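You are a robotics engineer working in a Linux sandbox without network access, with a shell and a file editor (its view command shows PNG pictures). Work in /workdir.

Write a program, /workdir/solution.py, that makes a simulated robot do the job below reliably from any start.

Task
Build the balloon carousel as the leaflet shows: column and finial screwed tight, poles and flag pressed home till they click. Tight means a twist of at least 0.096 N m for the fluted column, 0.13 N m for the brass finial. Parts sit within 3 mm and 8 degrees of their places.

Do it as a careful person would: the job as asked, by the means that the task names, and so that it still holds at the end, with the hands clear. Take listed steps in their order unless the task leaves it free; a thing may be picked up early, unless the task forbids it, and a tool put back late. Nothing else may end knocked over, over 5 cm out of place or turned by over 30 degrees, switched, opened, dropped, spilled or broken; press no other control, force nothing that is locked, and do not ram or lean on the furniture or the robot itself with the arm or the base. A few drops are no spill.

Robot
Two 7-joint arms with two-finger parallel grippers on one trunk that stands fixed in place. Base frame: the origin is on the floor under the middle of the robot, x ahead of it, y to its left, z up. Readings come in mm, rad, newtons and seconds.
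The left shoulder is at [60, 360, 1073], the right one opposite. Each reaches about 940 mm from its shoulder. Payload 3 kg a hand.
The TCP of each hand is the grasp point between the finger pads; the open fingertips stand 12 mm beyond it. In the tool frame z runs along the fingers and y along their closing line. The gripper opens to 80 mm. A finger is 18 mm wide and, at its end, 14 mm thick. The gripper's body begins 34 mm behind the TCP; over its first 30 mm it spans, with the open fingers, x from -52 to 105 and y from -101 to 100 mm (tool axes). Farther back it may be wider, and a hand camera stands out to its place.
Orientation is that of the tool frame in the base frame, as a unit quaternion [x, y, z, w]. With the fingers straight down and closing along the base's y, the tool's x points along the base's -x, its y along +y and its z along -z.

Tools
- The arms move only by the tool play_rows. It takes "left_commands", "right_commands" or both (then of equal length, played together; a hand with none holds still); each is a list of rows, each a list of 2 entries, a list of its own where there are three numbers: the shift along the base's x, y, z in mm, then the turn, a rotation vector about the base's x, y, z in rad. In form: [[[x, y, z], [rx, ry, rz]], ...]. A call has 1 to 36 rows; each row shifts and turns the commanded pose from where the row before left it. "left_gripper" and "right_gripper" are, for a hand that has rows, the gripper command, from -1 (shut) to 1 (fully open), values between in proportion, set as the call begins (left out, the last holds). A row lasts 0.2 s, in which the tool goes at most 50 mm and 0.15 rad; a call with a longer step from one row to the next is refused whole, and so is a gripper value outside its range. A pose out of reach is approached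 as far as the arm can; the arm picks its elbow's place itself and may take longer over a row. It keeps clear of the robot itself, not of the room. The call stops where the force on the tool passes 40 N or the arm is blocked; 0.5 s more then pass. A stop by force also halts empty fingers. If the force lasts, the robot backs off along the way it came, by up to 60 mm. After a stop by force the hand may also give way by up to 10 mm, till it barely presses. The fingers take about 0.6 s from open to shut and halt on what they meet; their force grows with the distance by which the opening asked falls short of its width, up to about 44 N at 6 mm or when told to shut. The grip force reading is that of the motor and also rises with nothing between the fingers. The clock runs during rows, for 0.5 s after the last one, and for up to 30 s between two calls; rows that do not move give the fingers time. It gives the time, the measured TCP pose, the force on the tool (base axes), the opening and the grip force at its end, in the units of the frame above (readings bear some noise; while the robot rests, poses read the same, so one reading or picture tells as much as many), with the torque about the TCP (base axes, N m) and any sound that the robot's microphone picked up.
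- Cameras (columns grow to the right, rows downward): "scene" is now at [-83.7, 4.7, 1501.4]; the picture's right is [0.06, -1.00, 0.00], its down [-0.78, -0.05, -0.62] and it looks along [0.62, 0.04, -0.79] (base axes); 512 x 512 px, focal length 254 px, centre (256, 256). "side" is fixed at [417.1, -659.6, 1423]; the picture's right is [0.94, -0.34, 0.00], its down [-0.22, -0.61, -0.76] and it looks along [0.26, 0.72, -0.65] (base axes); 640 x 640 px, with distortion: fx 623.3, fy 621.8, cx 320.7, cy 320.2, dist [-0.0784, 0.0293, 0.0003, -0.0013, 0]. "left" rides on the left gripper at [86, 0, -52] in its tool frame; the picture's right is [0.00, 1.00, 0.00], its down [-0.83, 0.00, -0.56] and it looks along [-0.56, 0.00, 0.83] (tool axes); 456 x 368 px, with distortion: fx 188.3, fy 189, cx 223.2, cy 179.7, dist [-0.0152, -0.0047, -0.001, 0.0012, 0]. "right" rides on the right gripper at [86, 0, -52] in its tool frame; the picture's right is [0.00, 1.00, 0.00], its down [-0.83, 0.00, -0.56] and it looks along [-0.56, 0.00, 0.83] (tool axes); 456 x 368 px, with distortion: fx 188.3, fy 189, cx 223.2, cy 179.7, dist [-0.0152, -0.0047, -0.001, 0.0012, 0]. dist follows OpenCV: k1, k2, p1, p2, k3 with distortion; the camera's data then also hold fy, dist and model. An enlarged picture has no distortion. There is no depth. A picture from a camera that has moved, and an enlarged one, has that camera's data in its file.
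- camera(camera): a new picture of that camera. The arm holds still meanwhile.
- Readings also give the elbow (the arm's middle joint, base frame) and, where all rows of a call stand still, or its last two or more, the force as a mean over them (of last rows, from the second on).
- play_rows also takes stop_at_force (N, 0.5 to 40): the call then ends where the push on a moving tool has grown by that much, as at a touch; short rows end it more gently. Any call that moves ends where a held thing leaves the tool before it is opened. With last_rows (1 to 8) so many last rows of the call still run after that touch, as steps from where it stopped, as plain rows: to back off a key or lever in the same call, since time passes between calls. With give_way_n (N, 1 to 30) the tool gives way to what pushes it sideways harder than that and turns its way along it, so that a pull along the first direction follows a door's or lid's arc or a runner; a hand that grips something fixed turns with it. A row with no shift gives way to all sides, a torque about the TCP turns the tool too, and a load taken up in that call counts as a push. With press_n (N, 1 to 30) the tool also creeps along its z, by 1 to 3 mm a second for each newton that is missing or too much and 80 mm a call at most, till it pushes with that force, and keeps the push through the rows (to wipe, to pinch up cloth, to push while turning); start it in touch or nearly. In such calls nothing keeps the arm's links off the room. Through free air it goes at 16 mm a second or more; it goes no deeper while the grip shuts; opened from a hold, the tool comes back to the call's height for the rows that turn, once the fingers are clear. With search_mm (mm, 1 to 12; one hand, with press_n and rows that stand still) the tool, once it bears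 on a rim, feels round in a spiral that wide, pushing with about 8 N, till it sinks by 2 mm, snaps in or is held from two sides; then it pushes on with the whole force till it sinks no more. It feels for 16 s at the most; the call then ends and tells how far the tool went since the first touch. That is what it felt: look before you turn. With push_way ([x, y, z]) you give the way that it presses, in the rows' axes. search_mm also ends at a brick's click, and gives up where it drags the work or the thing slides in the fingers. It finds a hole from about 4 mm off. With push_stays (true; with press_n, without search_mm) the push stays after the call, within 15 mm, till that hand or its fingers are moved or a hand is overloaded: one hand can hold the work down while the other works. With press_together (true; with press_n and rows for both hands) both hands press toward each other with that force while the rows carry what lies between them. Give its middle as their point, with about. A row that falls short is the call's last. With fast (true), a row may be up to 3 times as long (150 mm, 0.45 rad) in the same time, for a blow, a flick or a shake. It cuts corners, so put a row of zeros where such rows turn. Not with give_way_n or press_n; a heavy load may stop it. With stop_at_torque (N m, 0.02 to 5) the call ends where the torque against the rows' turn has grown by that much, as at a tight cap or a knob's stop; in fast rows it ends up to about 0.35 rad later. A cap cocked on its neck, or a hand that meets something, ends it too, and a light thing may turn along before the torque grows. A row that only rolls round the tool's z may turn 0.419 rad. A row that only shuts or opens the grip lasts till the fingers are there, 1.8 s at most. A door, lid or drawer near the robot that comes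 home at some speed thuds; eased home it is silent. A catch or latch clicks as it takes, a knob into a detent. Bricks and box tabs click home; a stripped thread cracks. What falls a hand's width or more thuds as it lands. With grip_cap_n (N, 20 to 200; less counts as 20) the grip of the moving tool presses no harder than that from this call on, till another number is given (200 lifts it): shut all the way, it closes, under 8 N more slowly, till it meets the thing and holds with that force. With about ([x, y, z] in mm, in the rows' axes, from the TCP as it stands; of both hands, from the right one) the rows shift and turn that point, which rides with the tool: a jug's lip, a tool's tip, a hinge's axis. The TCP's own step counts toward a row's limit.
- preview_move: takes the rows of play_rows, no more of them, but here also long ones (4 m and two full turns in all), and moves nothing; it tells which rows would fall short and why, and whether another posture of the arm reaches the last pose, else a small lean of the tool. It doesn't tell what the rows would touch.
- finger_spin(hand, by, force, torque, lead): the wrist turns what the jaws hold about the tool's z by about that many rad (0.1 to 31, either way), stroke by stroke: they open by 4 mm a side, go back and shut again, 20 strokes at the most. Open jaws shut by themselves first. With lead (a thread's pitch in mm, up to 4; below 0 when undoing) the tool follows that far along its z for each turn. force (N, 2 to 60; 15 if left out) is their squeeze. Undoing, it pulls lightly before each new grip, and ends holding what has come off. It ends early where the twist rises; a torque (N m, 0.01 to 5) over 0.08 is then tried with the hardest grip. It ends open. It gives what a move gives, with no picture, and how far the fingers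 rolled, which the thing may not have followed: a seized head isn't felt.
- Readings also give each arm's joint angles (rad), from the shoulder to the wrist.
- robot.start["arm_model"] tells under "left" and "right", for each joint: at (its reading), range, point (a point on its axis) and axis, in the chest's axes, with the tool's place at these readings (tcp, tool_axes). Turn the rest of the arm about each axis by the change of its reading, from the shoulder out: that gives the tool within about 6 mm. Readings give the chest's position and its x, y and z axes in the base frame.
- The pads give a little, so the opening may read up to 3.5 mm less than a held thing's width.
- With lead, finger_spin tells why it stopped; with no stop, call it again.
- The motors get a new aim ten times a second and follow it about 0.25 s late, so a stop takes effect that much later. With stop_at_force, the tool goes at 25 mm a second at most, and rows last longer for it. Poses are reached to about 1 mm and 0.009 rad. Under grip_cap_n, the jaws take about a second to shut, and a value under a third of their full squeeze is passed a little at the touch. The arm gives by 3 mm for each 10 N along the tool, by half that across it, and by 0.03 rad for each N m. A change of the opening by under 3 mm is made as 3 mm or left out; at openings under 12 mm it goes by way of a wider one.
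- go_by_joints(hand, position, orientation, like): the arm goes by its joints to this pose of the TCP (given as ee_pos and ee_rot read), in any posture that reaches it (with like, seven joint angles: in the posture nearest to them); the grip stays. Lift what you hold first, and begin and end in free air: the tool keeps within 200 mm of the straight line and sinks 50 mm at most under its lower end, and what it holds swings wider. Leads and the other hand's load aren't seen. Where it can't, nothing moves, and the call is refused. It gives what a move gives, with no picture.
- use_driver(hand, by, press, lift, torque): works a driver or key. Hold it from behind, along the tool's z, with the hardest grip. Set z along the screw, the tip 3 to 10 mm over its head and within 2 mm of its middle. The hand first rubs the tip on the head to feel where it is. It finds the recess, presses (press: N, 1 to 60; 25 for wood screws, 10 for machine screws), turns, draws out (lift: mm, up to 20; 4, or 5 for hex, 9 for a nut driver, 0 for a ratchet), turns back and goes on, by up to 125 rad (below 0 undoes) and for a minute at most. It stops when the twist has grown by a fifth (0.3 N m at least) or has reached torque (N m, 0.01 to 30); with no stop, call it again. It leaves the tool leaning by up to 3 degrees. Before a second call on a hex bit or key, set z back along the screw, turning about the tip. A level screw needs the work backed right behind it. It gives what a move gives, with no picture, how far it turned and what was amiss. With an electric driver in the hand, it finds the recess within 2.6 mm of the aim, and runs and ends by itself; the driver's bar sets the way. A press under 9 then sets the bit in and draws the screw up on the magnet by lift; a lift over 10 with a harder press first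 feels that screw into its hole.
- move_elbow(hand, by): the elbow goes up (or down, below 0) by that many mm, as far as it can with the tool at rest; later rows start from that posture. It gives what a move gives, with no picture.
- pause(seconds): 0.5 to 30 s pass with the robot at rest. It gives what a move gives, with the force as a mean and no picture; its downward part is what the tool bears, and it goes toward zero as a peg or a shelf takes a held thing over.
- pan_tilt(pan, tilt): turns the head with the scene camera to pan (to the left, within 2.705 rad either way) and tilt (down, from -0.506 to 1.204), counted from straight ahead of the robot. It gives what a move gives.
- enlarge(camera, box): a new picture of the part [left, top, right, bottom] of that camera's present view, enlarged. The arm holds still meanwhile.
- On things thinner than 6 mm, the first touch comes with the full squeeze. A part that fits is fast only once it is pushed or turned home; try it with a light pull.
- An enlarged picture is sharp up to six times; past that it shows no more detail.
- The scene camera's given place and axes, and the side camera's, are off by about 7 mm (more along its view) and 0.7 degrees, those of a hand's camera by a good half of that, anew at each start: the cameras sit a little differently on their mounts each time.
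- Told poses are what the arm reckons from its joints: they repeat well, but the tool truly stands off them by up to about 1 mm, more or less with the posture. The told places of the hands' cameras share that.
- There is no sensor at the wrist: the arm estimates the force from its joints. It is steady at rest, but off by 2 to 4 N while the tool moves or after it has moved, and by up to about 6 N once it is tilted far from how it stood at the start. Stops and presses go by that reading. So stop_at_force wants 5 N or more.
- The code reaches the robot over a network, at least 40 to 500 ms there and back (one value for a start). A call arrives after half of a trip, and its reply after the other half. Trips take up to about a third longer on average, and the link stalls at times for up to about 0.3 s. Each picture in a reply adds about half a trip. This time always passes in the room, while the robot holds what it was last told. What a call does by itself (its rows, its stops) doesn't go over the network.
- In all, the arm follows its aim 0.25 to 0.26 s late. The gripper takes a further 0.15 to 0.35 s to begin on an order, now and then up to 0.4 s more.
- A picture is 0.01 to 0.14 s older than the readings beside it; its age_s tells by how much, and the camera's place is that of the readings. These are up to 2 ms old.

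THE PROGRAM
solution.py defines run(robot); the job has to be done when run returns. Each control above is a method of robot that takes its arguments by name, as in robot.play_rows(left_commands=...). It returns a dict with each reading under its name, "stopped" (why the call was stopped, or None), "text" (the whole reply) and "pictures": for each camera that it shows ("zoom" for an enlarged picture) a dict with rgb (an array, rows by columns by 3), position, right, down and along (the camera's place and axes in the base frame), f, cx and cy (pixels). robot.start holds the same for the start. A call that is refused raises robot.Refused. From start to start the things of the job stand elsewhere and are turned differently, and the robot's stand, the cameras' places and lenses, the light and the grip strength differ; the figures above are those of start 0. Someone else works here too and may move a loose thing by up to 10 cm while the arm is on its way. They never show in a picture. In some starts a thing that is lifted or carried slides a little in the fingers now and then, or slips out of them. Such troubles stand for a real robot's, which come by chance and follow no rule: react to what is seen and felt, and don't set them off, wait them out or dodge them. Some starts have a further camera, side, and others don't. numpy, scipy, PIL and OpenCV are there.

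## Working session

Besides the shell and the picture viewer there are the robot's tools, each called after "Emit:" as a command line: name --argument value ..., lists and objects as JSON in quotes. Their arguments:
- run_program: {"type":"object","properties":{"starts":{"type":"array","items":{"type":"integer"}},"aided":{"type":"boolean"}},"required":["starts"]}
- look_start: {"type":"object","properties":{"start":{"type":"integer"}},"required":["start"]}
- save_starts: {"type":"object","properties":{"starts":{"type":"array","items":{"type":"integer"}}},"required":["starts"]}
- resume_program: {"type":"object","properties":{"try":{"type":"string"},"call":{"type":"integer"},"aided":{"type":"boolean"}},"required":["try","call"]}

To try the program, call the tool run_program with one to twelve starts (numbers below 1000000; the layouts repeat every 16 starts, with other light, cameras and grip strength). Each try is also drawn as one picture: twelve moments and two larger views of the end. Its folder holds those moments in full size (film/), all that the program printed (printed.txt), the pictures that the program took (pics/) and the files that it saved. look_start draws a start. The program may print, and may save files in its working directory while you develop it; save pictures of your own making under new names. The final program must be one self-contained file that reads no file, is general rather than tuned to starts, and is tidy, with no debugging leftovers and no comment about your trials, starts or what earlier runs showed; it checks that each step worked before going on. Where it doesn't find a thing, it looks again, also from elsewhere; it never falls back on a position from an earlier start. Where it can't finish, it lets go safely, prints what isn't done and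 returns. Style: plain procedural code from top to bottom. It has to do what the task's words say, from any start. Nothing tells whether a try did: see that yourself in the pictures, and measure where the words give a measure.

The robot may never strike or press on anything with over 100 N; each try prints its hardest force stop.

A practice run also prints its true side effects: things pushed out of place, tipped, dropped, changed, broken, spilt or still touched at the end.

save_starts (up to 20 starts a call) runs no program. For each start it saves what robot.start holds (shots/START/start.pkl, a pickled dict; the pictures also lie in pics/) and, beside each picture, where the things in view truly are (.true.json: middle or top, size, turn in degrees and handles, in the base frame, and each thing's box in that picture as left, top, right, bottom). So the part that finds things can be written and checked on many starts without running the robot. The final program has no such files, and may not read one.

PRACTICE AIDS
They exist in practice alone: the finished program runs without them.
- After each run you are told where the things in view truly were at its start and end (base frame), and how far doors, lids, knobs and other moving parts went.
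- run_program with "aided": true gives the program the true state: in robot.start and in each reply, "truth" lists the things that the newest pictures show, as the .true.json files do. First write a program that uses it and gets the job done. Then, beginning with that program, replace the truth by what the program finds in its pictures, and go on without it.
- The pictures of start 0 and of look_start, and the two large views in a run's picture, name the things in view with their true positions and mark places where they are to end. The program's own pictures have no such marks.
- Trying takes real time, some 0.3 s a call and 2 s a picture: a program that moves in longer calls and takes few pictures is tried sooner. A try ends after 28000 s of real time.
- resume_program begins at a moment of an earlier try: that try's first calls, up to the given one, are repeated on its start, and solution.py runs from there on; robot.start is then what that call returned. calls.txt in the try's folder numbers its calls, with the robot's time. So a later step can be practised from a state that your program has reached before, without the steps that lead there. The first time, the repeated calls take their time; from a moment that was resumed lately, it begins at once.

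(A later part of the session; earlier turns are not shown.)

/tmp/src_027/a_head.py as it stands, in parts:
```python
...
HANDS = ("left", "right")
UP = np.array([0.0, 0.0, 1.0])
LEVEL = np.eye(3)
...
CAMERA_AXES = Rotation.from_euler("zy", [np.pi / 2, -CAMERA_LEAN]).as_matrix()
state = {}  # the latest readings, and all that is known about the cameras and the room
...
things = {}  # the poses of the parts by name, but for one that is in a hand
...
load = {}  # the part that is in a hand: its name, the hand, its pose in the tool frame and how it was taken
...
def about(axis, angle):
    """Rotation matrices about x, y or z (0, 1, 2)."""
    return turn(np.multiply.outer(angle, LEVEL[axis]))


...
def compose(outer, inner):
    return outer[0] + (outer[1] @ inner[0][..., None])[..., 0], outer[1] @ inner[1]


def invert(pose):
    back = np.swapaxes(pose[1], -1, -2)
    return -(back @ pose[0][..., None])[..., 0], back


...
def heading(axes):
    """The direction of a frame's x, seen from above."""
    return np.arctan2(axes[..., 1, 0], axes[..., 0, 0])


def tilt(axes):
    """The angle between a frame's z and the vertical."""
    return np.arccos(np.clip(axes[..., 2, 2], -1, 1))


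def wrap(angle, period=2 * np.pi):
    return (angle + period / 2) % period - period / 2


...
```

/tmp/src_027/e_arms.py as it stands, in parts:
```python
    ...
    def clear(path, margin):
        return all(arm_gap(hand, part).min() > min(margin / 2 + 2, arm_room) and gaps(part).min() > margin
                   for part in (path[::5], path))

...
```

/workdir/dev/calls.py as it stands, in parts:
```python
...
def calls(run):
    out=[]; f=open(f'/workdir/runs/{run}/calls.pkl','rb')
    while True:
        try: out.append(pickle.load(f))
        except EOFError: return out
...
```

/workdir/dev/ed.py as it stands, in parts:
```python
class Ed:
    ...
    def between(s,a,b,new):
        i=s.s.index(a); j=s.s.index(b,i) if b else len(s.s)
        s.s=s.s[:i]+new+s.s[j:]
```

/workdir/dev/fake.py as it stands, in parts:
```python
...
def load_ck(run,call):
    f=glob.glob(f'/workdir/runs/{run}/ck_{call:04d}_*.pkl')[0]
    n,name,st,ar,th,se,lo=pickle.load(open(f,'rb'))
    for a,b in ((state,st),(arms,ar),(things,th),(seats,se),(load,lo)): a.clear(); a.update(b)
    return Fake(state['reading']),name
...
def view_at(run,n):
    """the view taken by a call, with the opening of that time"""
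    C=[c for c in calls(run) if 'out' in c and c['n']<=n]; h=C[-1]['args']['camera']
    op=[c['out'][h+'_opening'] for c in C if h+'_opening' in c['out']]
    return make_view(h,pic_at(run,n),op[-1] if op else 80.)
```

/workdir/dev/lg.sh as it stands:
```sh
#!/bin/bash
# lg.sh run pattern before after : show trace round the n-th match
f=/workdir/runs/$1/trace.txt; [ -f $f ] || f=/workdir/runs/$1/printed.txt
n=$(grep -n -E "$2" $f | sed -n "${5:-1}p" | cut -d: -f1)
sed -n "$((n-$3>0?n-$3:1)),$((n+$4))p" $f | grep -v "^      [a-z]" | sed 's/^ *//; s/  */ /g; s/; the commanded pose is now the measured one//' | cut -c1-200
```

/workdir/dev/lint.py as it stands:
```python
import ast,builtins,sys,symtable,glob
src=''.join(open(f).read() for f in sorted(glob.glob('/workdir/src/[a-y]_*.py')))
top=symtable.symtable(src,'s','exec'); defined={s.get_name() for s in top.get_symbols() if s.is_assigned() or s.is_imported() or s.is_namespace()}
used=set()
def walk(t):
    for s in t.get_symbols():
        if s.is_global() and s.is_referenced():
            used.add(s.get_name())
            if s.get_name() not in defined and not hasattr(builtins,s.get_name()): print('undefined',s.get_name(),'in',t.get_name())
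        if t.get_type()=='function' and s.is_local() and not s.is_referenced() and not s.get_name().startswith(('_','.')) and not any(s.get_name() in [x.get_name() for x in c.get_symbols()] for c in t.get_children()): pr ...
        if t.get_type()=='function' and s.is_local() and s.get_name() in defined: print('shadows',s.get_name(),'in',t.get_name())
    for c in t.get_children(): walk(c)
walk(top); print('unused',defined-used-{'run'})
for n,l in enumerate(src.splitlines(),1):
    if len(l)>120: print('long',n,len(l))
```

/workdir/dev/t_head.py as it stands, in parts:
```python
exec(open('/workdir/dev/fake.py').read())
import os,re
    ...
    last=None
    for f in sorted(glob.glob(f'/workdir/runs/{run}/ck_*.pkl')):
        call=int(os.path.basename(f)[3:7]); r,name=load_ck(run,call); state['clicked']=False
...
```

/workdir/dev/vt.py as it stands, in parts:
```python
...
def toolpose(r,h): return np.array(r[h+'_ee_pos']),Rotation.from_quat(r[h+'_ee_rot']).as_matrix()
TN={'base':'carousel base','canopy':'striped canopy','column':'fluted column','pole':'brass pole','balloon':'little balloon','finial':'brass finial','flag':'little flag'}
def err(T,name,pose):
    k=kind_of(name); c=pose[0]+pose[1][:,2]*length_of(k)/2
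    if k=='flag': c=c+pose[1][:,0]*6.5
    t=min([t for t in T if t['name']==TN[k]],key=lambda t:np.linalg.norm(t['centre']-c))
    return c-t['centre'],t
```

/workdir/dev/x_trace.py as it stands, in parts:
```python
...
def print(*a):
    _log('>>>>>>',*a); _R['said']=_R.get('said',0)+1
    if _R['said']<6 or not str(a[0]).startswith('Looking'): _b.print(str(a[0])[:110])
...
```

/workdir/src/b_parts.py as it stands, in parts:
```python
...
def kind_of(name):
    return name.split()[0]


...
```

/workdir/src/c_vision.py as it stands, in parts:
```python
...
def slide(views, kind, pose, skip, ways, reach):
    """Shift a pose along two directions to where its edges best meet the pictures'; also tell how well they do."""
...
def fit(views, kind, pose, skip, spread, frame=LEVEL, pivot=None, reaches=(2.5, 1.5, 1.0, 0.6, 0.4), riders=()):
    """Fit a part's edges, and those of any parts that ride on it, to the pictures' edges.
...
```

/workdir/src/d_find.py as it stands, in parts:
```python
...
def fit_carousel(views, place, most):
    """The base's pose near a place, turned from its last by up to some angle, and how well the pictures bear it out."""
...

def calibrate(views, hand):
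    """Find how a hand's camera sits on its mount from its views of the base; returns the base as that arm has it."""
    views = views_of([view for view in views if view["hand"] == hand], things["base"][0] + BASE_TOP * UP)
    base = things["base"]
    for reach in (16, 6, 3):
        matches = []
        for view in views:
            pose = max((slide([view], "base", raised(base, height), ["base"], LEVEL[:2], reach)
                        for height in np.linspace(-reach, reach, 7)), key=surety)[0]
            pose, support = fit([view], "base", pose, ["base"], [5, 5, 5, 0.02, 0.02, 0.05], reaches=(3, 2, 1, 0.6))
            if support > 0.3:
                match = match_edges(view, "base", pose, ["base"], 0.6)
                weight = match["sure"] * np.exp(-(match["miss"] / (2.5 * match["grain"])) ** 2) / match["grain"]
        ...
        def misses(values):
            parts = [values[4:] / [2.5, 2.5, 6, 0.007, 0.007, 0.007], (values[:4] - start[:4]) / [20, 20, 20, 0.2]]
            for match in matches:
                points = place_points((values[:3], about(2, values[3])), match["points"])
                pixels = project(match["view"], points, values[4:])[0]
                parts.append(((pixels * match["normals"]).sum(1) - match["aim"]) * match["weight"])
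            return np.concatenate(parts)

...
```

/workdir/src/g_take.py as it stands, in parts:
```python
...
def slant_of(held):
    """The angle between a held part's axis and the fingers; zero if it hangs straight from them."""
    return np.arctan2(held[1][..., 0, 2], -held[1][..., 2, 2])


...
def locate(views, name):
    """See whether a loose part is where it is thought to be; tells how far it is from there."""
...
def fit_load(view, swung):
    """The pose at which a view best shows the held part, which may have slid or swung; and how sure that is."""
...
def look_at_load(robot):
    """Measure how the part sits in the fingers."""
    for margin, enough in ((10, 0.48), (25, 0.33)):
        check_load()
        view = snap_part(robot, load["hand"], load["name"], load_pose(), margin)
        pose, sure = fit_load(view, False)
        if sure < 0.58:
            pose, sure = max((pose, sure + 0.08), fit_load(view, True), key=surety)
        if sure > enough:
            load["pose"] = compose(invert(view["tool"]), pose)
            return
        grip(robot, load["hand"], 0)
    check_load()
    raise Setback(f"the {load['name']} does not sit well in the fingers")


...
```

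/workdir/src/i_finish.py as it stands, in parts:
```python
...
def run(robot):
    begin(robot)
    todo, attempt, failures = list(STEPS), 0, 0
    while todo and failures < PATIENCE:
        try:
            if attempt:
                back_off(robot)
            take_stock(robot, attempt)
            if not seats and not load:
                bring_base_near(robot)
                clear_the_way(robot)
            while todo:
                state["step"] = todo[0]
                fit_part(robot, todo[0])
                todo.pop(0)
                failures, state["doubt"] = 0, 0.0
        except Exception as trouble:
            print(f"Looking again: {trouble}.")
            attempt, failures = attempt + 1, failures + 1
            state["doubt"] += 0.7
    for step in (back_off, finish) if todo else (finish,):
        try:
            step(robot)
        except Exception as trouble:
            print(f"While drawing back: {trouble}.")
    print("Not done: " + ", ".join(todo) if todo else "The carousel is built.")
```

```bash
cd /workdir && cat > /tmp/a4.py <<'EOF'
exec(open('/workdir/dev/fake.py').read())
import inspect as _i
src=open('/workdir/src/d_find.py').read(); src=src[src.index('def calibrate'):]
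s=sys.argv[1]
run=f'027_start{s}'
n0=int(sorted(glob.glob(f'/workdir/runs/{run}/ck_*'))[0].split('ck_')[1][:4])
load_ck(run,n0)
C=[c for c in calls(run) if 'out' in c and c['name']=='enlarge' and c['n']<=n0 and c['stack'][-1]=='take_stock']
V=[view_at(run,c['n']) for c in C][:26]
T=[t for c in C for t in c['out']['truth'] if t['name']=='carousel base'][0]
things.clear(); things['base']=(np.r_[T['centre'][:2],720.],about(2,np.radians(T['yaw']+45))); state['boards']=state['boards']*0
out=[]
for pr in ('[2.5, 2.5, 6, 0.007, 0.007, 0.007]','[2.5,2.5,15,0.007,0.007,0.007]','[5,5,15,0.014,0.014,0.014]','[20,20,60,0.1,0.1,0.1]'):
    exec(src.replace('[2.5, 2.5, 6, 0.007, 0.007, 0.007]',pr).replace('(16, 6, 3)','(3,)'))
    for h in HANDS:
        if s=='62' and h=='left': state['offset'][h][2]=8.8
        r=calibrate(V,h); out.append(f"{r[0][2]-720:5.1f}/{state['offset'][h][2]:5.1f}")
    out.append('|')
print(s,*out)
EOF
for s in 60 61 62 63 64 65 66 67; do python3 /tmp/a4.py $s & done; wait; nproc
```

```text
67   0.6/ -0.4  -0.4/ -8.0 |   0.6/ -0.4  -0.4/ -8.0 |   0.6/ -0.4  -0.4/ -8.0 |   0.6/ -0.4  -0.4/ -8.0 |
60   1.0/  2.9  -0.8/ -4.9 |   1.0/  2.9  -0.7/ -4.9 |   1.0/  2.9  -0.7/ -4.9 |   1.0/  2.9  -0.7/ -4.9 |
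65  -0.0/ -3.2  -0.6/ -0.3 |   0.0/ -3.2  -0.6/ -0.3 |  -0.0/ -3.2  -0.6/ -0.3 |  -0.0/ -3.2  -0.6/ -0.3 |
62   1.7/  8.8  -1.6/ -3.7 |   1.6/  8.9  -1.5/ -3.7 |   1.6/  8.9  -1.6/ -3.7 |   1.6/  9.0  -1.6/ -3.6 |
63   0.7/  1.1   0.1/  3.6 |   0.7/  1.1   0.0/  3.6 |   0.8/  1.0   0.1/  3.6 |   0.8/  1.0   0.1/  3.6 |
66  -1.7/ -6.6  -0.3/  3.8 |  -1.7/ -6.7  -0.3/  3.8 |  -1.7/ -6.7  -0.2/  3.7 |  -1.7/ -6.7  -0.2/  3.7 |
64   0.1/ -0.7  -1.0/ -1.9 |   0.1/ -0.7  -1.0/ -2.0 |   0.2/ -0.7  -1.0/ -2.0 |   0.2/ -0.8  -1.0/ -2.0 |
61  -0.1/  4.5  -2.9/-10.6 |  -0.2/  4.6  -2.9/-10.6 |  -0.2/  4.6  -2.9/-10.6 |  -0.2/  4.6  -2.9/-10.6 |
2
```

```bash
cd /workdir && cat > /tmp/a5.py <<'EOF'
exec(open('/workdir/dev/fake.py').read())
for s in sys.argv[1:]:
    run=f'027_start{s}'; C=[c for c in calls(run) if 'out' in c]
    for f in sorted(glob.glob(f'/workdir/runs/{run}/ck_*_put*')):
        n=int(f.split('ck_')[1][:4])
        n0,name,st,ar,th,se,lo=pickle.load(open(f,'rb'))
        for a,b in ((state,st),(arms,ar),(things,th),(seats,se),(load,lo)): a.clear(); a.update(b)
        c=next((c for c in C if c['n']>n and c['name']=='enlarge'),None)
        if not c or c['stack'][-1]!='look_at_load': continue
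        v=view_at(run,c['n']); t0=time.time()
        pose,sure=fit_load(v,False); how='tight'
        if sure<.58:
            p2,s2=fit_load(v,True); how=f'loose {s2:.2f}'
            if s2>sure+.08: pose=p2; how+=' TAKEN'
        e,t=err(c['out']['truth'],load['name'],pose)
        k=kind_of(load['name']); ye=''
        if k=='flag': ye=round(np.degrees(wrap(heading(pose[1])-np.radians(t['yaw']))))
        if k=='canopy': ye=round(np.degrees(wrap(heading(pose[1])-np.radians(t['yaw']+45),np.pi/2)),1)
        if k in('flag','canopy','finial','column') or how!='tight' or abs(e).max()>2.5: print(s,c['n'],load['name'],round(sure,2),how,e.round(1),'tilt',round(np.degrees(tilt(pose[1])),1),t['tilt'],'yaw err',ye)
EOF
python3 /tmp/a5.py 60 61 62 63 > /tmp/o1 & python3 /tmp/a5.py 64 65 66 67 > /tmp/o2; wait; cat /tmp/o1 /tmp/o2
```

```text
60 87 column 0.75 tight [-1.4  0.9  0.4] tilt 0.5 1 yaw err 
60 442 canopy 0.8 tight [-0.3  0.9  0.4] tilt 0.1 0 yaw err 0.1
60 469 finial 0.72 tight [-1.   1.3  0.4] tilt 1.2 1 yaw err 
60 542 flag 0.73 tight [-0.7 -0.5  0.7] tilt 0.8 1 yaw err -1
61 107 column 0.77 tight [-1.6  0.5 -1.1] tilt 0.2 0 yaw err 
61 169 pole 1 0.76 tight [ 4.2  2.2 -9. ] tilt 0.3 0 yaw err 
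61 204 pole 2 0.74 tight [ 1.6  2.6 -4.2] tilt 0.4 0 yaw err 
61 264 pole 4 0.7 tight [-3.   2.6 -9.5] tilt 0.5 0 yaw err 
61 329 balloon blue 0.57 loose 0.80 TAKEN [ 0.6  0.5 -3.3] tilt 0.7 0 yaw err 
61 354 balloon yellow 0.76 tight [ 1.3  1.1 -3.4] tilt 1.1 1 yaw err 
61 379 balloon green 0.66 tight [-1.4  1.3 -4.5] tilt 2.1 0 yaw err 
61 412 canopy 0.77 tight [-0.1 -0.1 -0.6] tilt 1.1 1 yaw err 0.2
61 441 finial 0.75 tight [-0.3  0.1  0.2] tilt 0.5 1 yaw err 
61 503 flag 0.76 tight [-0.2 -2.5  0.6] tilt 1.0 1 yaw err -4
62 68 column 0.61 tight [ 2.4 -1.5  1.3] tilt 0.1 0 yaw err 
62 91 column 0.67 tight [ 0.5 -0.3  3.5] tilt 1.4 2 yaw err 
62 397 balloon red 0.75 tight [ 1.7 -0.1  3.7] tilt 1.9 0 yaw err 
62 430 balloon blue 0.77 tight [0.3 1.3 4.4] tilt 1.1 1 yaw err 
62 490 balloon green 0.83 tight [-1.8 -0.6  4.5] tilt 0.7 0 yaw err 
62 516 canopy 0.8 tight [ 0.6 -0.7  3.7] tilt 0.4 0 yaw err -0.4
62 544 finial 0.83 tight [ 0.9 -0.1  3.5] tilt 0.6 0 yaw err 
62 622 flag 0.85 tight [-1.  -0.7  2.4] tilt 0.5 1 yaw err 10
63 117 column 0.75 tight [-2.3 -0.1  5.6] tilt 0.3 0 yaw err 
63 399 canopy 0.58 loose 0.78 TAKEN [-0.3 -0.5  1. ] tilt 0.4 0 yaw err -0.4
63 422 finial 0.68 tight [-1.   0.3  1. ] tilt 0.3 0 yaw err 
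63 500 flag 0.83 tight [-0.3 -0.2  0.3] tilt 1.1 1 yaw err -1
64 67 column 0.75 tight [0.1 0.1 0.7] tilt 1.0 0 yaw err 
64 395 canopy 0.65 tight [ 1.  -1.2 -0.3] tilt 1.1 0 yaw err -0.0
65 106 column 0.66 tight [-1.3  2.1  0.4] tilt 0.2 0 yaw err 
65 385 canopy 0.77 tight [-0.8  1.  -0.3] tilt 0.6 0 yaw err -0.3
65 464 canopy 0.81 tight [-0.6  1.4 -0.5] tilt 0.1 0 yaw err -0.2
65 569 canopy 0.68 tight [-0.7  1.8  0.1] tilt 0.3 0 yaw err 0.4
65 595 finial 0.84 tight [-0.4  0.5 -0.9] tilt 2.4 0 yaw err 
65 705 flag 0.76 tight [-0.1  1.   0.3] tilt 0.7 2 yaw err 0
66 85 column 0.71 tight [ 1.7  1.  -2. ] tilt 0.6 0 yaw err 
66 253 pole 4 0.68 tight [1.6 0.8 3.2] tilt 0.3 0 yaw err 
66 397 canopy 0.78 tight [ 1.6 -0.3 -2.1] tilt 0.1 0 yaw err 0.4
66 426 finial 0.86 tight [ 2.8  1.7 -1.7] tilt 1.1 0 yaw err 
66 515 flag 0.72 tight [-0.8 -0.5  0. ] tilt 3.4 4 yaw err 8
66 599 flag 0.74 tight [-0.6 -0.5 -0.7] tilt 0.7 1 yaw err -2
67 124 column 0.71 tight [-0.5  0.2  0.4] tilt 0.1 1 yaw err 
67 422 canopy 0.73 tight [-0.8 -0.7  0.6] tilt 0.2 0 yaw err -0.2
67 447 finial 0.8 tight [ 1.1 -1.5 -0.1] tilt 1.0 0 yaw err 
67 528 flag 0.84 tight [-0.6 -0.6  0.1] tilt 1.2 1 yaw err 1
```

```bash
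cd /workdir && python3 dev/calls.py 027_start61 163 176 pole | awk '!(/brass/&&s[$0]++)' | cut -c1-160; dev/lg.sh 027_start61 "pick_up pole 1" 0 22; python3 dev/calls.py 027_start63 116 117 column;  dev/lg.sh 027_start63 "pick_up column" 0 12
```

```text
163 play_ r 1x [-0.3  0.2  0.2] [0. 0. 0.] {} -> [703.6, -72.0, 878.3] F [-1.4, 0.9, -0.3] Tz 0.04 op 18.4 
         brass pole [584.0, -92.0, 788.0] -81.0 0
         brass pole [643.0, -83.0, 788.0] -81.0 0
         brass pole [702.0, -73.0, 788.0] -81.0 0
         brass pole [761.0, -63.0, 788.0] -81.0 0
164 play_ r 13x [  0.    0.  -44.7] [0. 0. 0.] {'stop_at_force': 7} -> [703.4, -71.3, 834.5] F [-0.6, 0.1, -1.6] Tz 0.2 op 18.4 
165 play_ r 1x [0. 0. 0.] [0. 0. 0.] {'right_gripper': -1.0, 'grip_cap_n': 200} -> [703.4, -71.4, 834.5] F [-0.6, -0.1, -1.6] Tz 0.19 op 5.3 
         brass pole [643.0, -82.0, 788.0] -81.0 0
         brass pole [702.0, -72.0, 788.0] -80.0 0
166 play_ r 5x [ 0.  0. 45.] [0. 0. 0.] {} -> [703.0, -71.6, 878.5] F [-0.3, -0.1, -1.8] Tz -0.02 op 5.3 
         brass pole [701.0, -72.0, 832.0] -80.0 0
167 go_by r  {} -> [713.8, 58.4, 909.0] F [-1.3, -0.9, -2.1] Tz 0.05 op 5.3 
         brass pole [712.0, 58.0, 863.0] -87.0 0
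168 play_ r 1x [  0.3  -0.2 -20. ] [ 0. -0. -0.] {} -> [714.1, 58.1, 889.8] F [-1.0, -0.2, -1.5] Tz 0.11 op 5.3 
         brass pole [712.0, 58.0, 843.0] -87.0 0
169 enlarge right look_at_load
         brass pole [712.0, 57.0, 843.0] -87.0 0
170 enlarge right look_at_base
171 play_ r 1x [ 2.3  0.8 -5.4] [ 0.   -0.01 -0.  ] {} -> [716.2, 58.7, 883.5] F [-0.3, -0.1, -1.9] Tz 0.16 op 5.3 
         brass pole [715.0, 58.0, 837.0] -87.0 1
172 play_ r 1x [0.8 0.5 0.9] [0. 0. 0.] {} -> [717.4, 58.9, 884.4] F [-0.3, 0.0, -1.8] Tz 0.15 op 5.4 
         brass pole [716.0, 58.0, 838.0] -86.0 1
173 play_ r 1x [-0.4  0.3  0. ] [0. 0. 0.] {} -> [717.2, 59.9, 884.2] F [0.0, -0.1, -2.0] Tz 0.09 op 5.4 
         brass pole [716.0, 60.0, 838.0] -86.0 1
174 play_ r 1x [-0.2 -0.7  0.2] [0. 0. 0.] {} -> [716.4, 58.5, 885.1] F [0.5, 0.2, -2.0] Tz 0.08 op 5.4 
         brass pole [715.0, 58.0, 839.0] -86.0 1
175 enlarge right look_at_load
176 enlarge right look_at_base
384 165 pick_up pole 1 {..} -> True right w 5.3 slant 0 <[ 0. -0. 110.9] h-82 t180.0>
389 168 carry {..} -> 85 
389 169 fit_load {..} 10 [1] -> (<[714.3 58.4 777. ] h-75 t0.9>,0.78) 
389 169 look_at_load -> None <[ 2.3 -0.1 109.3] h-82 t178.8><[712.7 57.5 780.5] h-75 t0.8>
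389 170 base_turn [1] 0.60 -> 0.00 
389 170 fit [1] base <[670.2 58.3 717.1] h90 t0.0> [1] [6] riders=[0] -> (<[670.4 58.4 717.2] h90 t0.0>,0.87) 
389 170 look_at_base right -> True <[670.4 58.4 717.2] h90 t0.0>
389 170 look_at_seat [ 0. -46. 31.] -> [716.43 58.8 748.17] 
393 175 fit_load {..} 10 [1] -> (<[717.7 59.4 772.6] h-75 t0.4>,0.83) 
393 175 look_at_load -> None <[ 2.3 -0.1 109.2] h-82 t178.8><[715.8 58.1 775.8] h-75 t0.4>
393 176 base_turn [1] 0.60 -> 0.00 
393 176 fit [1] base <[670.4 58.4 717.1] h90 t0.0> [1] [6] riders=[0] -> (<[670.3 58.5 717. ] h90 t0.0>,0.88) 
393 176 look_at_base right -> True <[670.3 58.5 717. ] h90 t0.0>
393 176 look_at_seat [ 0. -46. 31.] -> [716.29 58.87 748. ] 
401 182 lower right 16.73 6 -> 3.93 z [716.1 58.6 859.7] F [-0.4, -0.5, 5.3] op 5.4 clicked False
401 183 fit_load {..} 10 [1] -> (<[717.8 59.7 747.5] h-75 t0.4>,0.82) 
401 183 look_at_load -> None <[ 3. 0.1 109.2] h-82 t178.4><[715.6 58. 750.4] h-75 t0.4>
*** 185 play_rows ['heard: snap']
406 185 press right -> None z [716.7 59.1 858.5] F [1.3, -1.4, 15.7] op 5.4 clicked True
410 187 put_on pole 1 -> None 
410 188 base_turn [1] 0.60 -> 0.00 
410 188 fit [1] base <[670.3 58.5 717.1] h90 t0.0> [1] [6] riders=[1] -> (<[670.5 58.5 717. ] h90 t0.0>,0.83) 
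410 188 look_at_base right -> True <[670.5 58.5 717. ] h90 t0.0>
116 play_ l 1x [  0.1   0.1 -20.3] [-0.  0. -0.] {} -> [698.7, 10.1, 904.8] F [-1.9, 2.3, -1.0] Tz -0.11 op 5.1 
         fluted column [700.0, 10.0, 859.0] -113.0 0
117 enlarge left look_at_load
         fluted column [700.0, 10.0, 858.0] -113.0 0
220 113 pick_up column {..} -> True left w 4.8 slant 0 <[ 0. 0. 114.8] h13 t180.0>
225 116 carry {..} -> 2 
225 117 fit_load {..} 10 [1] -> (<[698.2 9.9 794. ] h164 t0.2>,0.78) 
225 117 look_at_load -> None <[ -1. -0.2 110.8] h13 t179.5><[699. 9.7 794. ] h164 t0.2>
225 118 base_turn [1] 0.60 -> 0.00 
225 118 fit [1] base <[698.3 9.2 720.7] h134 t0.0> [1] [6] riders=[0] -> (<[698.2 9.2 721. ] h134 t0.0>,0.88) 
225 118 look_at_base left -> True <[698.2 9.2 721. ] h134 t0.0>
225 118 look_at_seat [ 0. 0. 42.] -> [698.18 9.19 763.02] 
235 124 lower left 17.14 6 -> 9.04 z [697.2 9.5 881.4] F [-2.3, 3.5, 1.4] op 5.1 clicked False
235 125 fit_load {..} 10 [1] -> (<[698. 9.1 767.3] h164 t0.6>,0.83) 
235 125 look_at_load -> None <[ -1.5 -0.1 114.5] h13 t179.3><[698.3 9.3 766.9] h164 t0.5>
239 127 put_on column -> None 
239 128 base_turn [1] 0.60 -> 0.00 
```

```bash
cd /workdir && cat > /tmp/a6.py <<'EOF'
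exec(open('/workdir/dev/fake.py').read())
RE=(3, 2.5, 2, 1.5, 1, 0.6, 0.4)
for s in sys.argv[1:]:
    run=f'027_start{s}'; C=[c for c in calls(run) if 'out' in c]
    for f in sorted(glob.glob(f'/workdir/runs/{run}/ck_*_put*')):
        n=int(f.split('ck_')[1][:4])
        n0,name,st,ar,th,se,lo=pickle.load(open(f,'rb'))
        for a,b in ((state,st),(arms,ar),(things,th),(seats,se),(load,lo)): a.clear(); a.update(b)
        k=kind_of(load['name']); name=load['name']
        if k not in ('pole','column'): continue
        c=next((c for c in C if c['n']>n and c['name']=='enlarge'),None)
        if not c or c['stack'][-1]!='look_at_load': continue
        v=view_at(run,c['n']); fr=v['tool'][1]; p0=compose(v['tool'],load['pose'])
        state['table']=state['levels'][load['hand']]
        vb=view_at(run,c['n']+1); things[name]=p0
        b=slide([vb],'base',(np.r_[things['base'][0][:2],state['table']],things['base'][1]),['base'],LEVEL[:2],8)[0]
        b,sb=fit_carousel([vb],b[0],.6); del things[name]
        eb=err(c['out']['truth'],'base',b)[0]
        ps=slide([v],k,p0,[name],fr.T[1:]*[[.15],[1]],10)[0]
        out=[]
        for p,sp in ((ps,[.25,.5,4,.006,.002,.05]),(ps,[.25,.5,4,.03,.03,.05]),(p0,[.5,.5,2,.01,.02,.05])):
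            q,su=fit([v],k,p,[name],sp,fr,load['height'],RE); L=compose(invert(v['tool']),q)
            t=err(c['out']['truth'],name,q)[1]
            ft=2*np.array(t['centre'])-v['tool'][0]; ft=np.array(t['centre'])
            out.append(f"{(L[0]-load['pose'][0]).round(1)} {su:.2f}")
        true_l=(np.array(t['centre'])+eb*[1,1,0]-v['tool'][0])@fr
        print(s,load['hand'][0],name[:6],' | '.join(out),'|| should',true_l[:2].round(1),t['tilt'])
EOF
python3 /tmp/a6.py 60 61 62 63 > /tmp/o1 & python3 /tmp/a6.py 64 65 66 67 > /tmp/o2; wait; cat /tmp/o1 /tmp/o2
```

```text
60 l column [ 0.1 -0.1  1.1] 0.75 | [-1.  -0.2  1.2] 0.77 | [-1.1 -0.1  1. ] 0.77 || should [-0.9 -0.6] 1
60 r pole 1 [-0.1  0.   0.1] 0.81 | [-0.7 -0.   0.1] 0.83 | [-0.7 -0.   0.2] 0.83 || should [-0.4 -0.6] 0
60 r pole 2 [-0.1 -0.  -0.4] 0.80 | [-0.1 -0.  -0.4] 0.80 | [-0.4 -0.1  0.2] 0.83 || should [-0.4  0.2] 0
60 r pole 3 [ 0.  -0.1 -0.3] 0.79 | [ 0.1 -0.1 -0.3] 0.78 | [ 0.1 -0.1 -0.2] 0.79 || should [ 0.3 -0.3] 0
60 l pole 4 [-0.1  0.   0.4] 0.78 | [-0.6  0.   0.4] 0.80 | [-0.6  0.   0.4] 0.80 || should [-1.   0.7] 0
61 l column [0.1 0.1 1. ] 0.77 | [-0.3  0.1  1.1] 0.77 | [-0.2  0.1  0.9] 0.77 || should [-0.8  0.3] 0
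61 r pole 1 [-0.   0.   2.4] 0.76 | [ 2.3 -0.1 -1.6] 0.78 | [ 2.2 -0.1 -1.6] 0.78 || should [ 3.1 -0.5] 0
61 r pole 2 [ 0.   0.1 -1.8] 0.74 | [ 0.9  0.  -1.8] 0.81 | [ 0.9 -0.  -1.7] 0.81 || should [ 1.3 -0.5] 0
61 l pole 3 [-0.1 -0.2 -0. ] 0.77 | [-0.5 -0.2 -0. ] 0.78 | [-0.5 -0.2  0. ] 0.78 || should [-0.1 -0. ] 0
61 r pole 4 [-0.   0.3  2.6] 0.70 | [ 1.7  0.2 -0.2] 0.71 | [ 1.7  0.2 -0.3] 0.72 || should [ 3.5 -0.3] 0
62 l column [ 0.1 -0.6  0.9] 0.61 | [ 4.7 -0.1  0.5] 0.77 | [ 4.1 -0.1  0.3] 0.77 || should [3.1 0.4] 0
62 l column [ 0.1 -0.  -0.2] 0.68 | [-1.9  0.4  0.1] 0.64 | [-1.2  0.2 -0.1] 0.66 || should [2.3 0.3] 2
62 r pole 1 [ 0.  -0.  -0.2] 0.77 | [ 0.1  0.  -0.2] 0.77 | [ 0.1  0.  -0.1] 0.77 || should [-0.5 -0.6] 0
62 l pole 2 [ 0.1 -0.1 -0.1] 0.74 | [ 0.7 -0.3 -0.9] 0.77 | [ 0.5 -0.2 -0.5] 0.76 || should [ 2.1 -0. ] 1
62 r pole 3 [-0.1 -0.1 -0.6] 0.80 | [-0.6 -0.1 -0.6] 0.81 | [-0.6 -0.1 -0.5] 0.82 || should [-0.2 -0.5] 0
62 r pole 4 [-0.1  0.  -1.3] 0.69 | [-0.8  0.1 -1.3] 0.72 | [-0.8  0.1 -1.3] 0.72 || should [-1.4 -1. ] 0
63 l column [-0.2 -0.2 -4. ] 0.75 | [-1.  -0.2 -4. ] 0.78 | [-1.9 -0.2 -0.2] 0.79 || should [-2.7 -0.7] 0
63 r pole 1 [-0.1 -0.1  0.1] 0.78 | [-0.7 -0.1  0.1] 0.80 | [-0.8 -0.2  0.1] 0.80 || should [-0.6 -0.9] 0
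63 r pole 2 [-0.1 -0.3 -0.4] 0.78 | [-0.1 -0.3 -0.4] 0.78 | [-0.1 -0.3 -0.3] 0.78 || should [-0.  -0.3] 0
63 r pole 3 [-0.1 -0.2 -0.9] 0.74 | [-0.8 -0.1 -0.9] 0.76 | [-0.8 -0.2 -0.8] 0.76 || should [-0.8 -0.5] 0
63 r pole 4 [0.  0.1 1.1] 0.68 | [0.2 0.2 1.1] 0.70 | [ 0.7  0.2 -0. ] 0.67 || should [ 1.1 -0.3] 0
64 l column [ 0.1 -0.1  1.4] 0.69 | [-0.3 -0.1  1.5] 0.71 | [-0.2 -0.1  1.4] 0.71 || should [10.5  0.2] 0
64 r pole 1 [-0.2 -0.3 -0.4] 0.81 | [-0.6 -0.2 -0.4] 0.82 | [-0.6 -0.3 -0.4] 0.82 || should [-1.1 -0.7] 0
64 r pole 2 [-0.1 -0.1 -0.8] 0.74 | [-0.8  0.  -0.8] 0.77 | [-0.7 -0.1 -0.8] 0.77 || should [-0.3 -0.2] 0
64 r pole 3 [ 0.1 -0.2 -1. ] 0.69 | [ 0.8 -0.2 -0.9] 0.72 | [ 0.7 -0.3 -0.9] 0.72 || should [ 1.1 -0.6] 0
64 r pole 4 [-0.1 -0.2 -1.2] 0.77 | [-0.9 -0.1 -1.3] 0.81 | [-0.9 -0.1 -1.2] 0.81 || should [-0.6  0.2] 0
65 l column [-0.2  0.1  0.3] 0.66 | [-2.1  0.1  0.3] 0.73 | [-2.1  0.1  0.3] 0.73 || should [-1.8 -0.6] 0
65 r pole 1 [0.  0.2 0. ] 0.80 | [0.  0.2 0. ] 0.80 | [0.  0.2 0. ] 0.80 || should [ 1.1 -0.3] 0
65 r pole 2 [-0.1  0.3 -0.3] 0.79 | [-0.1  0.4 -0.3] 0.78 | [-0.1  0.3 -0.3] 0.79 || should [0.8 0.7] 0
65 r pole 3 [ 0.   0.5 -0.2] 0.75 | [ 1.1  0.4 -0.2] 0.80 | [ 1.   0.4 -0.2] 0.80 || should [-0.3 -0.2] 1
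65 r pole 4 [-0.1  0.3  0.5] 0.74 | [-0.8  0.3  0.5] 0.77 | [-0.8  0.3  0.5] 0.77 || should [-0.6  0.5] 0
66 l column [-0.   0.1  1.3] 0.71 | [-0.9 -0.   1.4] 0.73 | [-0.9 -0.   1.2] 0.72 || should [0.2 0.2] 0
66 r pole 1 [-0.   0.2 -1.7] 0.73 | [-1.2  0.2 -1.8] 0.77 | [-1.2  0.2 -1.7] 0.77 || should [-1.3 -0.2] 0
66 r pole 2 [-0.1 -0.1 -1.9] 0.65 | [-1.1 -0.1 -2. ] 0.69 | [-1.1 -0.1 -1.9] 0.70 || should [-2.4  0.6] 0
66 r pole 3 [-0.1  0.1 -1.4] 0.79 | [-0.4  0.1 -1.4] 0.79 | [-0.4  0.1 -1.4] 0.79 || should [-1.4  0.2] 0
66 r pole 4 [-0.  -0.  -4.5] 0.68 | [-2.3  0.1 -2.2] 0.79 | [-2.2  0.  -2.1] 0.79 || should [-3.1  0. ] 0
67 l column [0.  0.2 0.9] 0.71 | [-2.2  0.4  1. ] 0.74 | [-2.2  0.3  1.1] 0.74 || should [-1.4 -0.2] 1
67 r pole 1 [ 0.1 -0.1  0.3] 0.80 | [ 0.3 -0.1  0.3] 0.82 | [ 0.2 -0.1  0.3] 0.82 || should [ 1.6 -0. ] 1
67 l pole 2 [-0.2  0.3  0.1] 0.73 | [-0.4  0.3  0.1] 0.73 | [-0.4  0.3  0.2] 0.74 || should [-0.8 -0.5] 1
67 r pole 3 [ 0.   0.1 -0.1] 0.81 | [ 0.1  0.1 -0.1] 0.81 | [ 0.1  0.1 -0.1] 0.81 || should [0.8 0.1] 0
67 r pole 4 [ 0.2  0.1 -0.3] 0.71 | [ 0.5  0.2 -0.3] 0.73 | [ 0.6  0.2 -0.4] 0.73 || should [0.6 0.8] 0
```

```bash
cd /workdir && cat > /tmp/e1.py <<'EOF'
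import sys; sys.path.insert(0,'/workdir/dev')
from ed import Ed
with Ed('src/g_take.py') as e:
    e.between('def fit_load(','def look_at_load(','''def fit_load(view, swung):
    """The pose at which a view best shows the held part, which may have slid or swung; and how sure that is."""
    name, kind, frame = load["name"], kind_of(load["name"]), view["tool"][1]
    reach, swings = (25, np.arange(-4, 5) * 0.08) if swung else (10, [0])
    if abs(slant_of(load["pose"])) < 0.03 and not swung:
        ways, spread = frame.T[1:] * [[0.15], [1]], [0.4, 0.5, 3, 0.02, 0.03, 0.05]
    else:
        ways, spread = (frame @ CAMERA_AXES).T[:2] * [[0.3], [0.6]], [2, 0.5, 2, 0.03, 0.1, 0.03]
    poses = [compose(view["tool"], compose((np.zeros(3), about(1, swing)), load["pose"])) for swing in swings]
    moved = sorted((slide([view], kind, pose, [name], ways, reach) for pose in poses), key=surety)[-3:]
    found = [fit([view], kind, pose, [name], spread, frame, load["height"], (3, 2.5, 2, 1.5, 1, 0.6, 0.4))
             for pose in (poses[len(poses) // 2], *(pose for pose, _ in moved))]
    return max((found[0][0], found[0][1] + 0.02), *found[1:], key=surety)


''')
EOF
python3 /tmp/e1.py; python3 /tmp/a5.py 60 61 62 63 > /tmp/o1 & python3 /tmp/a5.py 64 65 66 67 > /tmp/o2; wait; cat /tmp/o1 /tmp/o2 | grep -v -E "^62|canopy 0.[678]|flag"; cat > /tmp/a7.py <<'EOF'
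exec(open('/workdir/dev/fake.py').read())
run='027_start67'
r,name=load_ck(run,508)
V=[view_at(run,c) for c in (513,515)]
print(things['flag'][1]); locate(V,'flag'); print(things['flag'])
locate([view_at(run,518)],'flag'); print(things['flag'])
things.pop('flag')
for c in (536,542,581,585,623,627):
    v=view_at(run,c); p=(np.array([607.7,142.5,914.]),about(2,.4))
    p=slide([v],'flag',p,['flag'],np.array([UP,.2*v['tool'][1][:,1]]),7)[0]
    q,s=fit([v],'flag',p,['flag'],[.4,.4,4,.02,.02,.3],pivot=0); print(c,q[0],np.degrees(heading(q[1])),s)
EOF
python3 /tmp/a7.py; python3 dev/t_plan.py 32 33 34 35
```

```text
60 87 column 0.8 tight [-0.9  1.   0.4] tilt 1.1 1 yaw err 
60 469 finial 0.78 tight [-0.7  1.2  0.2] tilt 1.1 1 yaw err 
61 107 column 0.79 tight [-1.6  0.4 -1. ] tilt 0.1 0 yaw err 
61 169 pole 1 0.8 tight [ 3.2  1.7 -5. ] tilt 0.9 0 yaw err 
61 204 pole 2 0.83 tight [ 1.4  2.3 -4.2] tilt 0.6 0 yaw err 
61 264 pole 4 0.74 tight [-1.9  2.1 -5.1] tilt 1.0 0 yaw err 
61 329 balloon blue 0.6 tight [ 2.7 -2.  -6.7] tilt 0.9 0 yaw err 
61 354 balloon yellow 0.77 tight [ 1.2  1.  -3.4] tilt 0.8 1 yaw err 
61 379 balloon green 0.69 tight [-1.3  1.3 -4.3] tilt 2.2 0 yaw err 
61 441 finial 0.79 tight [-0.2  0.1  0.1] tilt 0.7 1 yaw err 
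63 117 column 0.81 tight [-1.6 -0.1  1.8] tilt 0.6 0 yaw err 
63 422 finial 0.76 tight [-0.8  0.   0.8] tilt 0.5 0 yaw err 
64 67 column 0.76 tight [0.2 0.  0.6] tilt 1.0 0 yaw err 
65 106 column 0.75 tight [-0.8  1.6  0.5] tilt 1.2 0 yaw err 
65 595 finial 0.86 tight [-0.4  0.5 -0.9] tilt 2.7 0 yaw err 
66 85 column 0.75 tight [ 2.   0.8 -2. ] tilt 0.9 0 yaw err 
66 426 finial 0.88 tight [ 2.8  1.6 -1.7] tilt 1.1 0 yaw err 
67 124 column 0.76 tight [-0.4 -0.7  0.2] tilt 1.0 1 yaw err 
67 447 finial 0.81 tight [ 1.1 -1.5 -0.1] tilt 0.9 0 yaw err 
[[-0.4   0.3  -0.87]
 [-0.54  0.68  0.49]
 [ 0.74  0.66 -0.11]]
(array([867.26, 315.32, 727.7 ]), array([[-0.47, -0.12, -0.88],
       [-0.87, -0.14,  0.48],
       [-0.18,  0.98, -0.04]]))
(array([866.74, 315.51, 727.38]), array([[-0.47, -0.1 , -0.88],
       [-0.86, -0.19,  0.48],
       [-0.21,  0.98,  0.  ]]))
536 [607.96 142.61 912.13] -91.13057066160606 0.6724395221645603
542 [607.7  142.59 915.5 ] -87.78987741516691 0.6584907566035927
581 [608.47 141.8  915.5 ] -84.45377983412801 0.599355035402083
585 [607.6  142.78 915.83] -86.21746318616583 0.632525647667275
623 [607.79 141.27 917.28] -84.68643868088385 0.6072798053882221
627 [607.75 142.65 916.21] -85.84960872861488 0.6116687196967368
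32 base [712.44 -11.56 718.83]
  base [712.44 -11.56 718.83] -> [642.44  28.44 718.83] ('right', np.float64(4.6))
    balloon blue right [ 895. -147.  719.] cost 5.8 slant 34 h 28.0 t 0.5
    finial right [833. -14. 718.] cost 6.4 slant 34 h 0.0 t 0.5
    flag left [790. 384. 728.] cost 9.1 slant 91 h 2.0 t 0.2
33 base [807.48  81.94 719.69]
  base [807.48  81.94 719.69] -> [667.48   1.94 719.69] ('left', np.float64(4.7))
    balloon red right [862. -83. 721.] cost 5.9 slant 34 h 28.0 t 1.5
    finial left [688. 103. 720.] cost 3.6 slant -11 h 0.0 t 0.3
    flag left [867. 265. 732.] cost 8.1 slant 85 h 2.0 t 0.2
34 base [677.7    8.94 719.99]
    balloon green right [843. -50. 720.] cost 5.3 slant -34 h 28.0 t 0.6
    flag RELOCATE left [733.46 408.21 730.08] [-0.95 -0.18 -0.25]
35 base [750.11 110.76 719.26]
  base [750.11 110.76 719.26] -> [660.11  80.76 719.26] ('left', np.float64(4.6))
    balloon green right [861. -41. 720.] cost 5.8 slant 34 h 28.0 t 0.5
    finial left [859. 236. 719.] cost 4.2 slant -11 h 0.0 t 0.2
    flag left [867. 314. 730.] cost 8.5 slant -71 h 2.0 t 0.2
```

```bash
cd /workdir && sed -i 's/if sure < 0.58:/if sure < 0.66:/' src/g_take.py && python3 dev/build.py dev/x_trace.py && python3 dev/lint.py; rm -rf /tmp/src_028; cp -r src /tmp/src_028; df -h /workdir | tail -1
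```

```text
2185 lines
shadows kind in length_of
shadows kind in radius_of
shadows kind in key_of
shadows kind in radius_at
shadows _ in radius_at
shadows kind in lowest
shadows _ in lowest
shadows kind in make_balls
shadows r in make_balls
shadows z in make_balls
shadows x in make_balls
shadows kind in balls_at
unused local image in gradients
unused local grain in gradients
shadows kind in outline
shadows x in outline
shadows y in outline
shadows z in outline
shadows r in outline
shadows x in add_circle
shadows y in add_circle
shadows z in add_circle
shadows r in add_circle
shadows lower in shows
shadows kind in behind_solid
shadows kind in visible
shadows kind in seen_edges
shadows kind in match_edges
unused local spots in match_edges
shadows at in match_edges
shadows kind in slide
shadows _ in slide
shadows kind in spin
shadows kind in fit
unused local bodies in fit
unused local key in fit
shadows _ in mark_sight
shadows _ in map_room
shadows kind in drop_of
shadows other in drop_of
shadows kind in attitudes
shadows spin in attitudes
shadows kind in guesses
shadows _ in guesses
unused local place in views_of
shadows kind in settle_pose
shadows _ in settle_pose
shadows _ in base_turn
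shadows _ in solve_joints
shadows _ in route
shadows lift in route
unused local middle in survey
unused local middle in scan
unused local around in settle_in
shadows kind in grasps
shadows _ in steer
shadows kind in locate
shadows _ in pick_up
shadows kind in fit_load
unused local spread in fit_load
shadows _ in genexpr
unused local skip in free_spots
shadows kind in spare_goals
shadows kind in out_of_reach
shadows kind in seat_goals
shadows _ in seat_goals
shadows kind in look_at_tip
shadows at in genexpr
shadows kind in gauge
shadows kind in put_on
shadows _ in put_on
shadows _ in come_down_on
shadows _ in run_down
shadows _ in press_home
shadows kind in fit_part
unused {'_', 'make_balls'}
long 166 122
long 579 121
long 657 124
long 830 121
long 919 121
long 1145 121
long 1240 121
long 1392 121
long 1623 124
long 1885 121
long 1926 121
/dev/vda        252G  5.3G   76G   7% /
```

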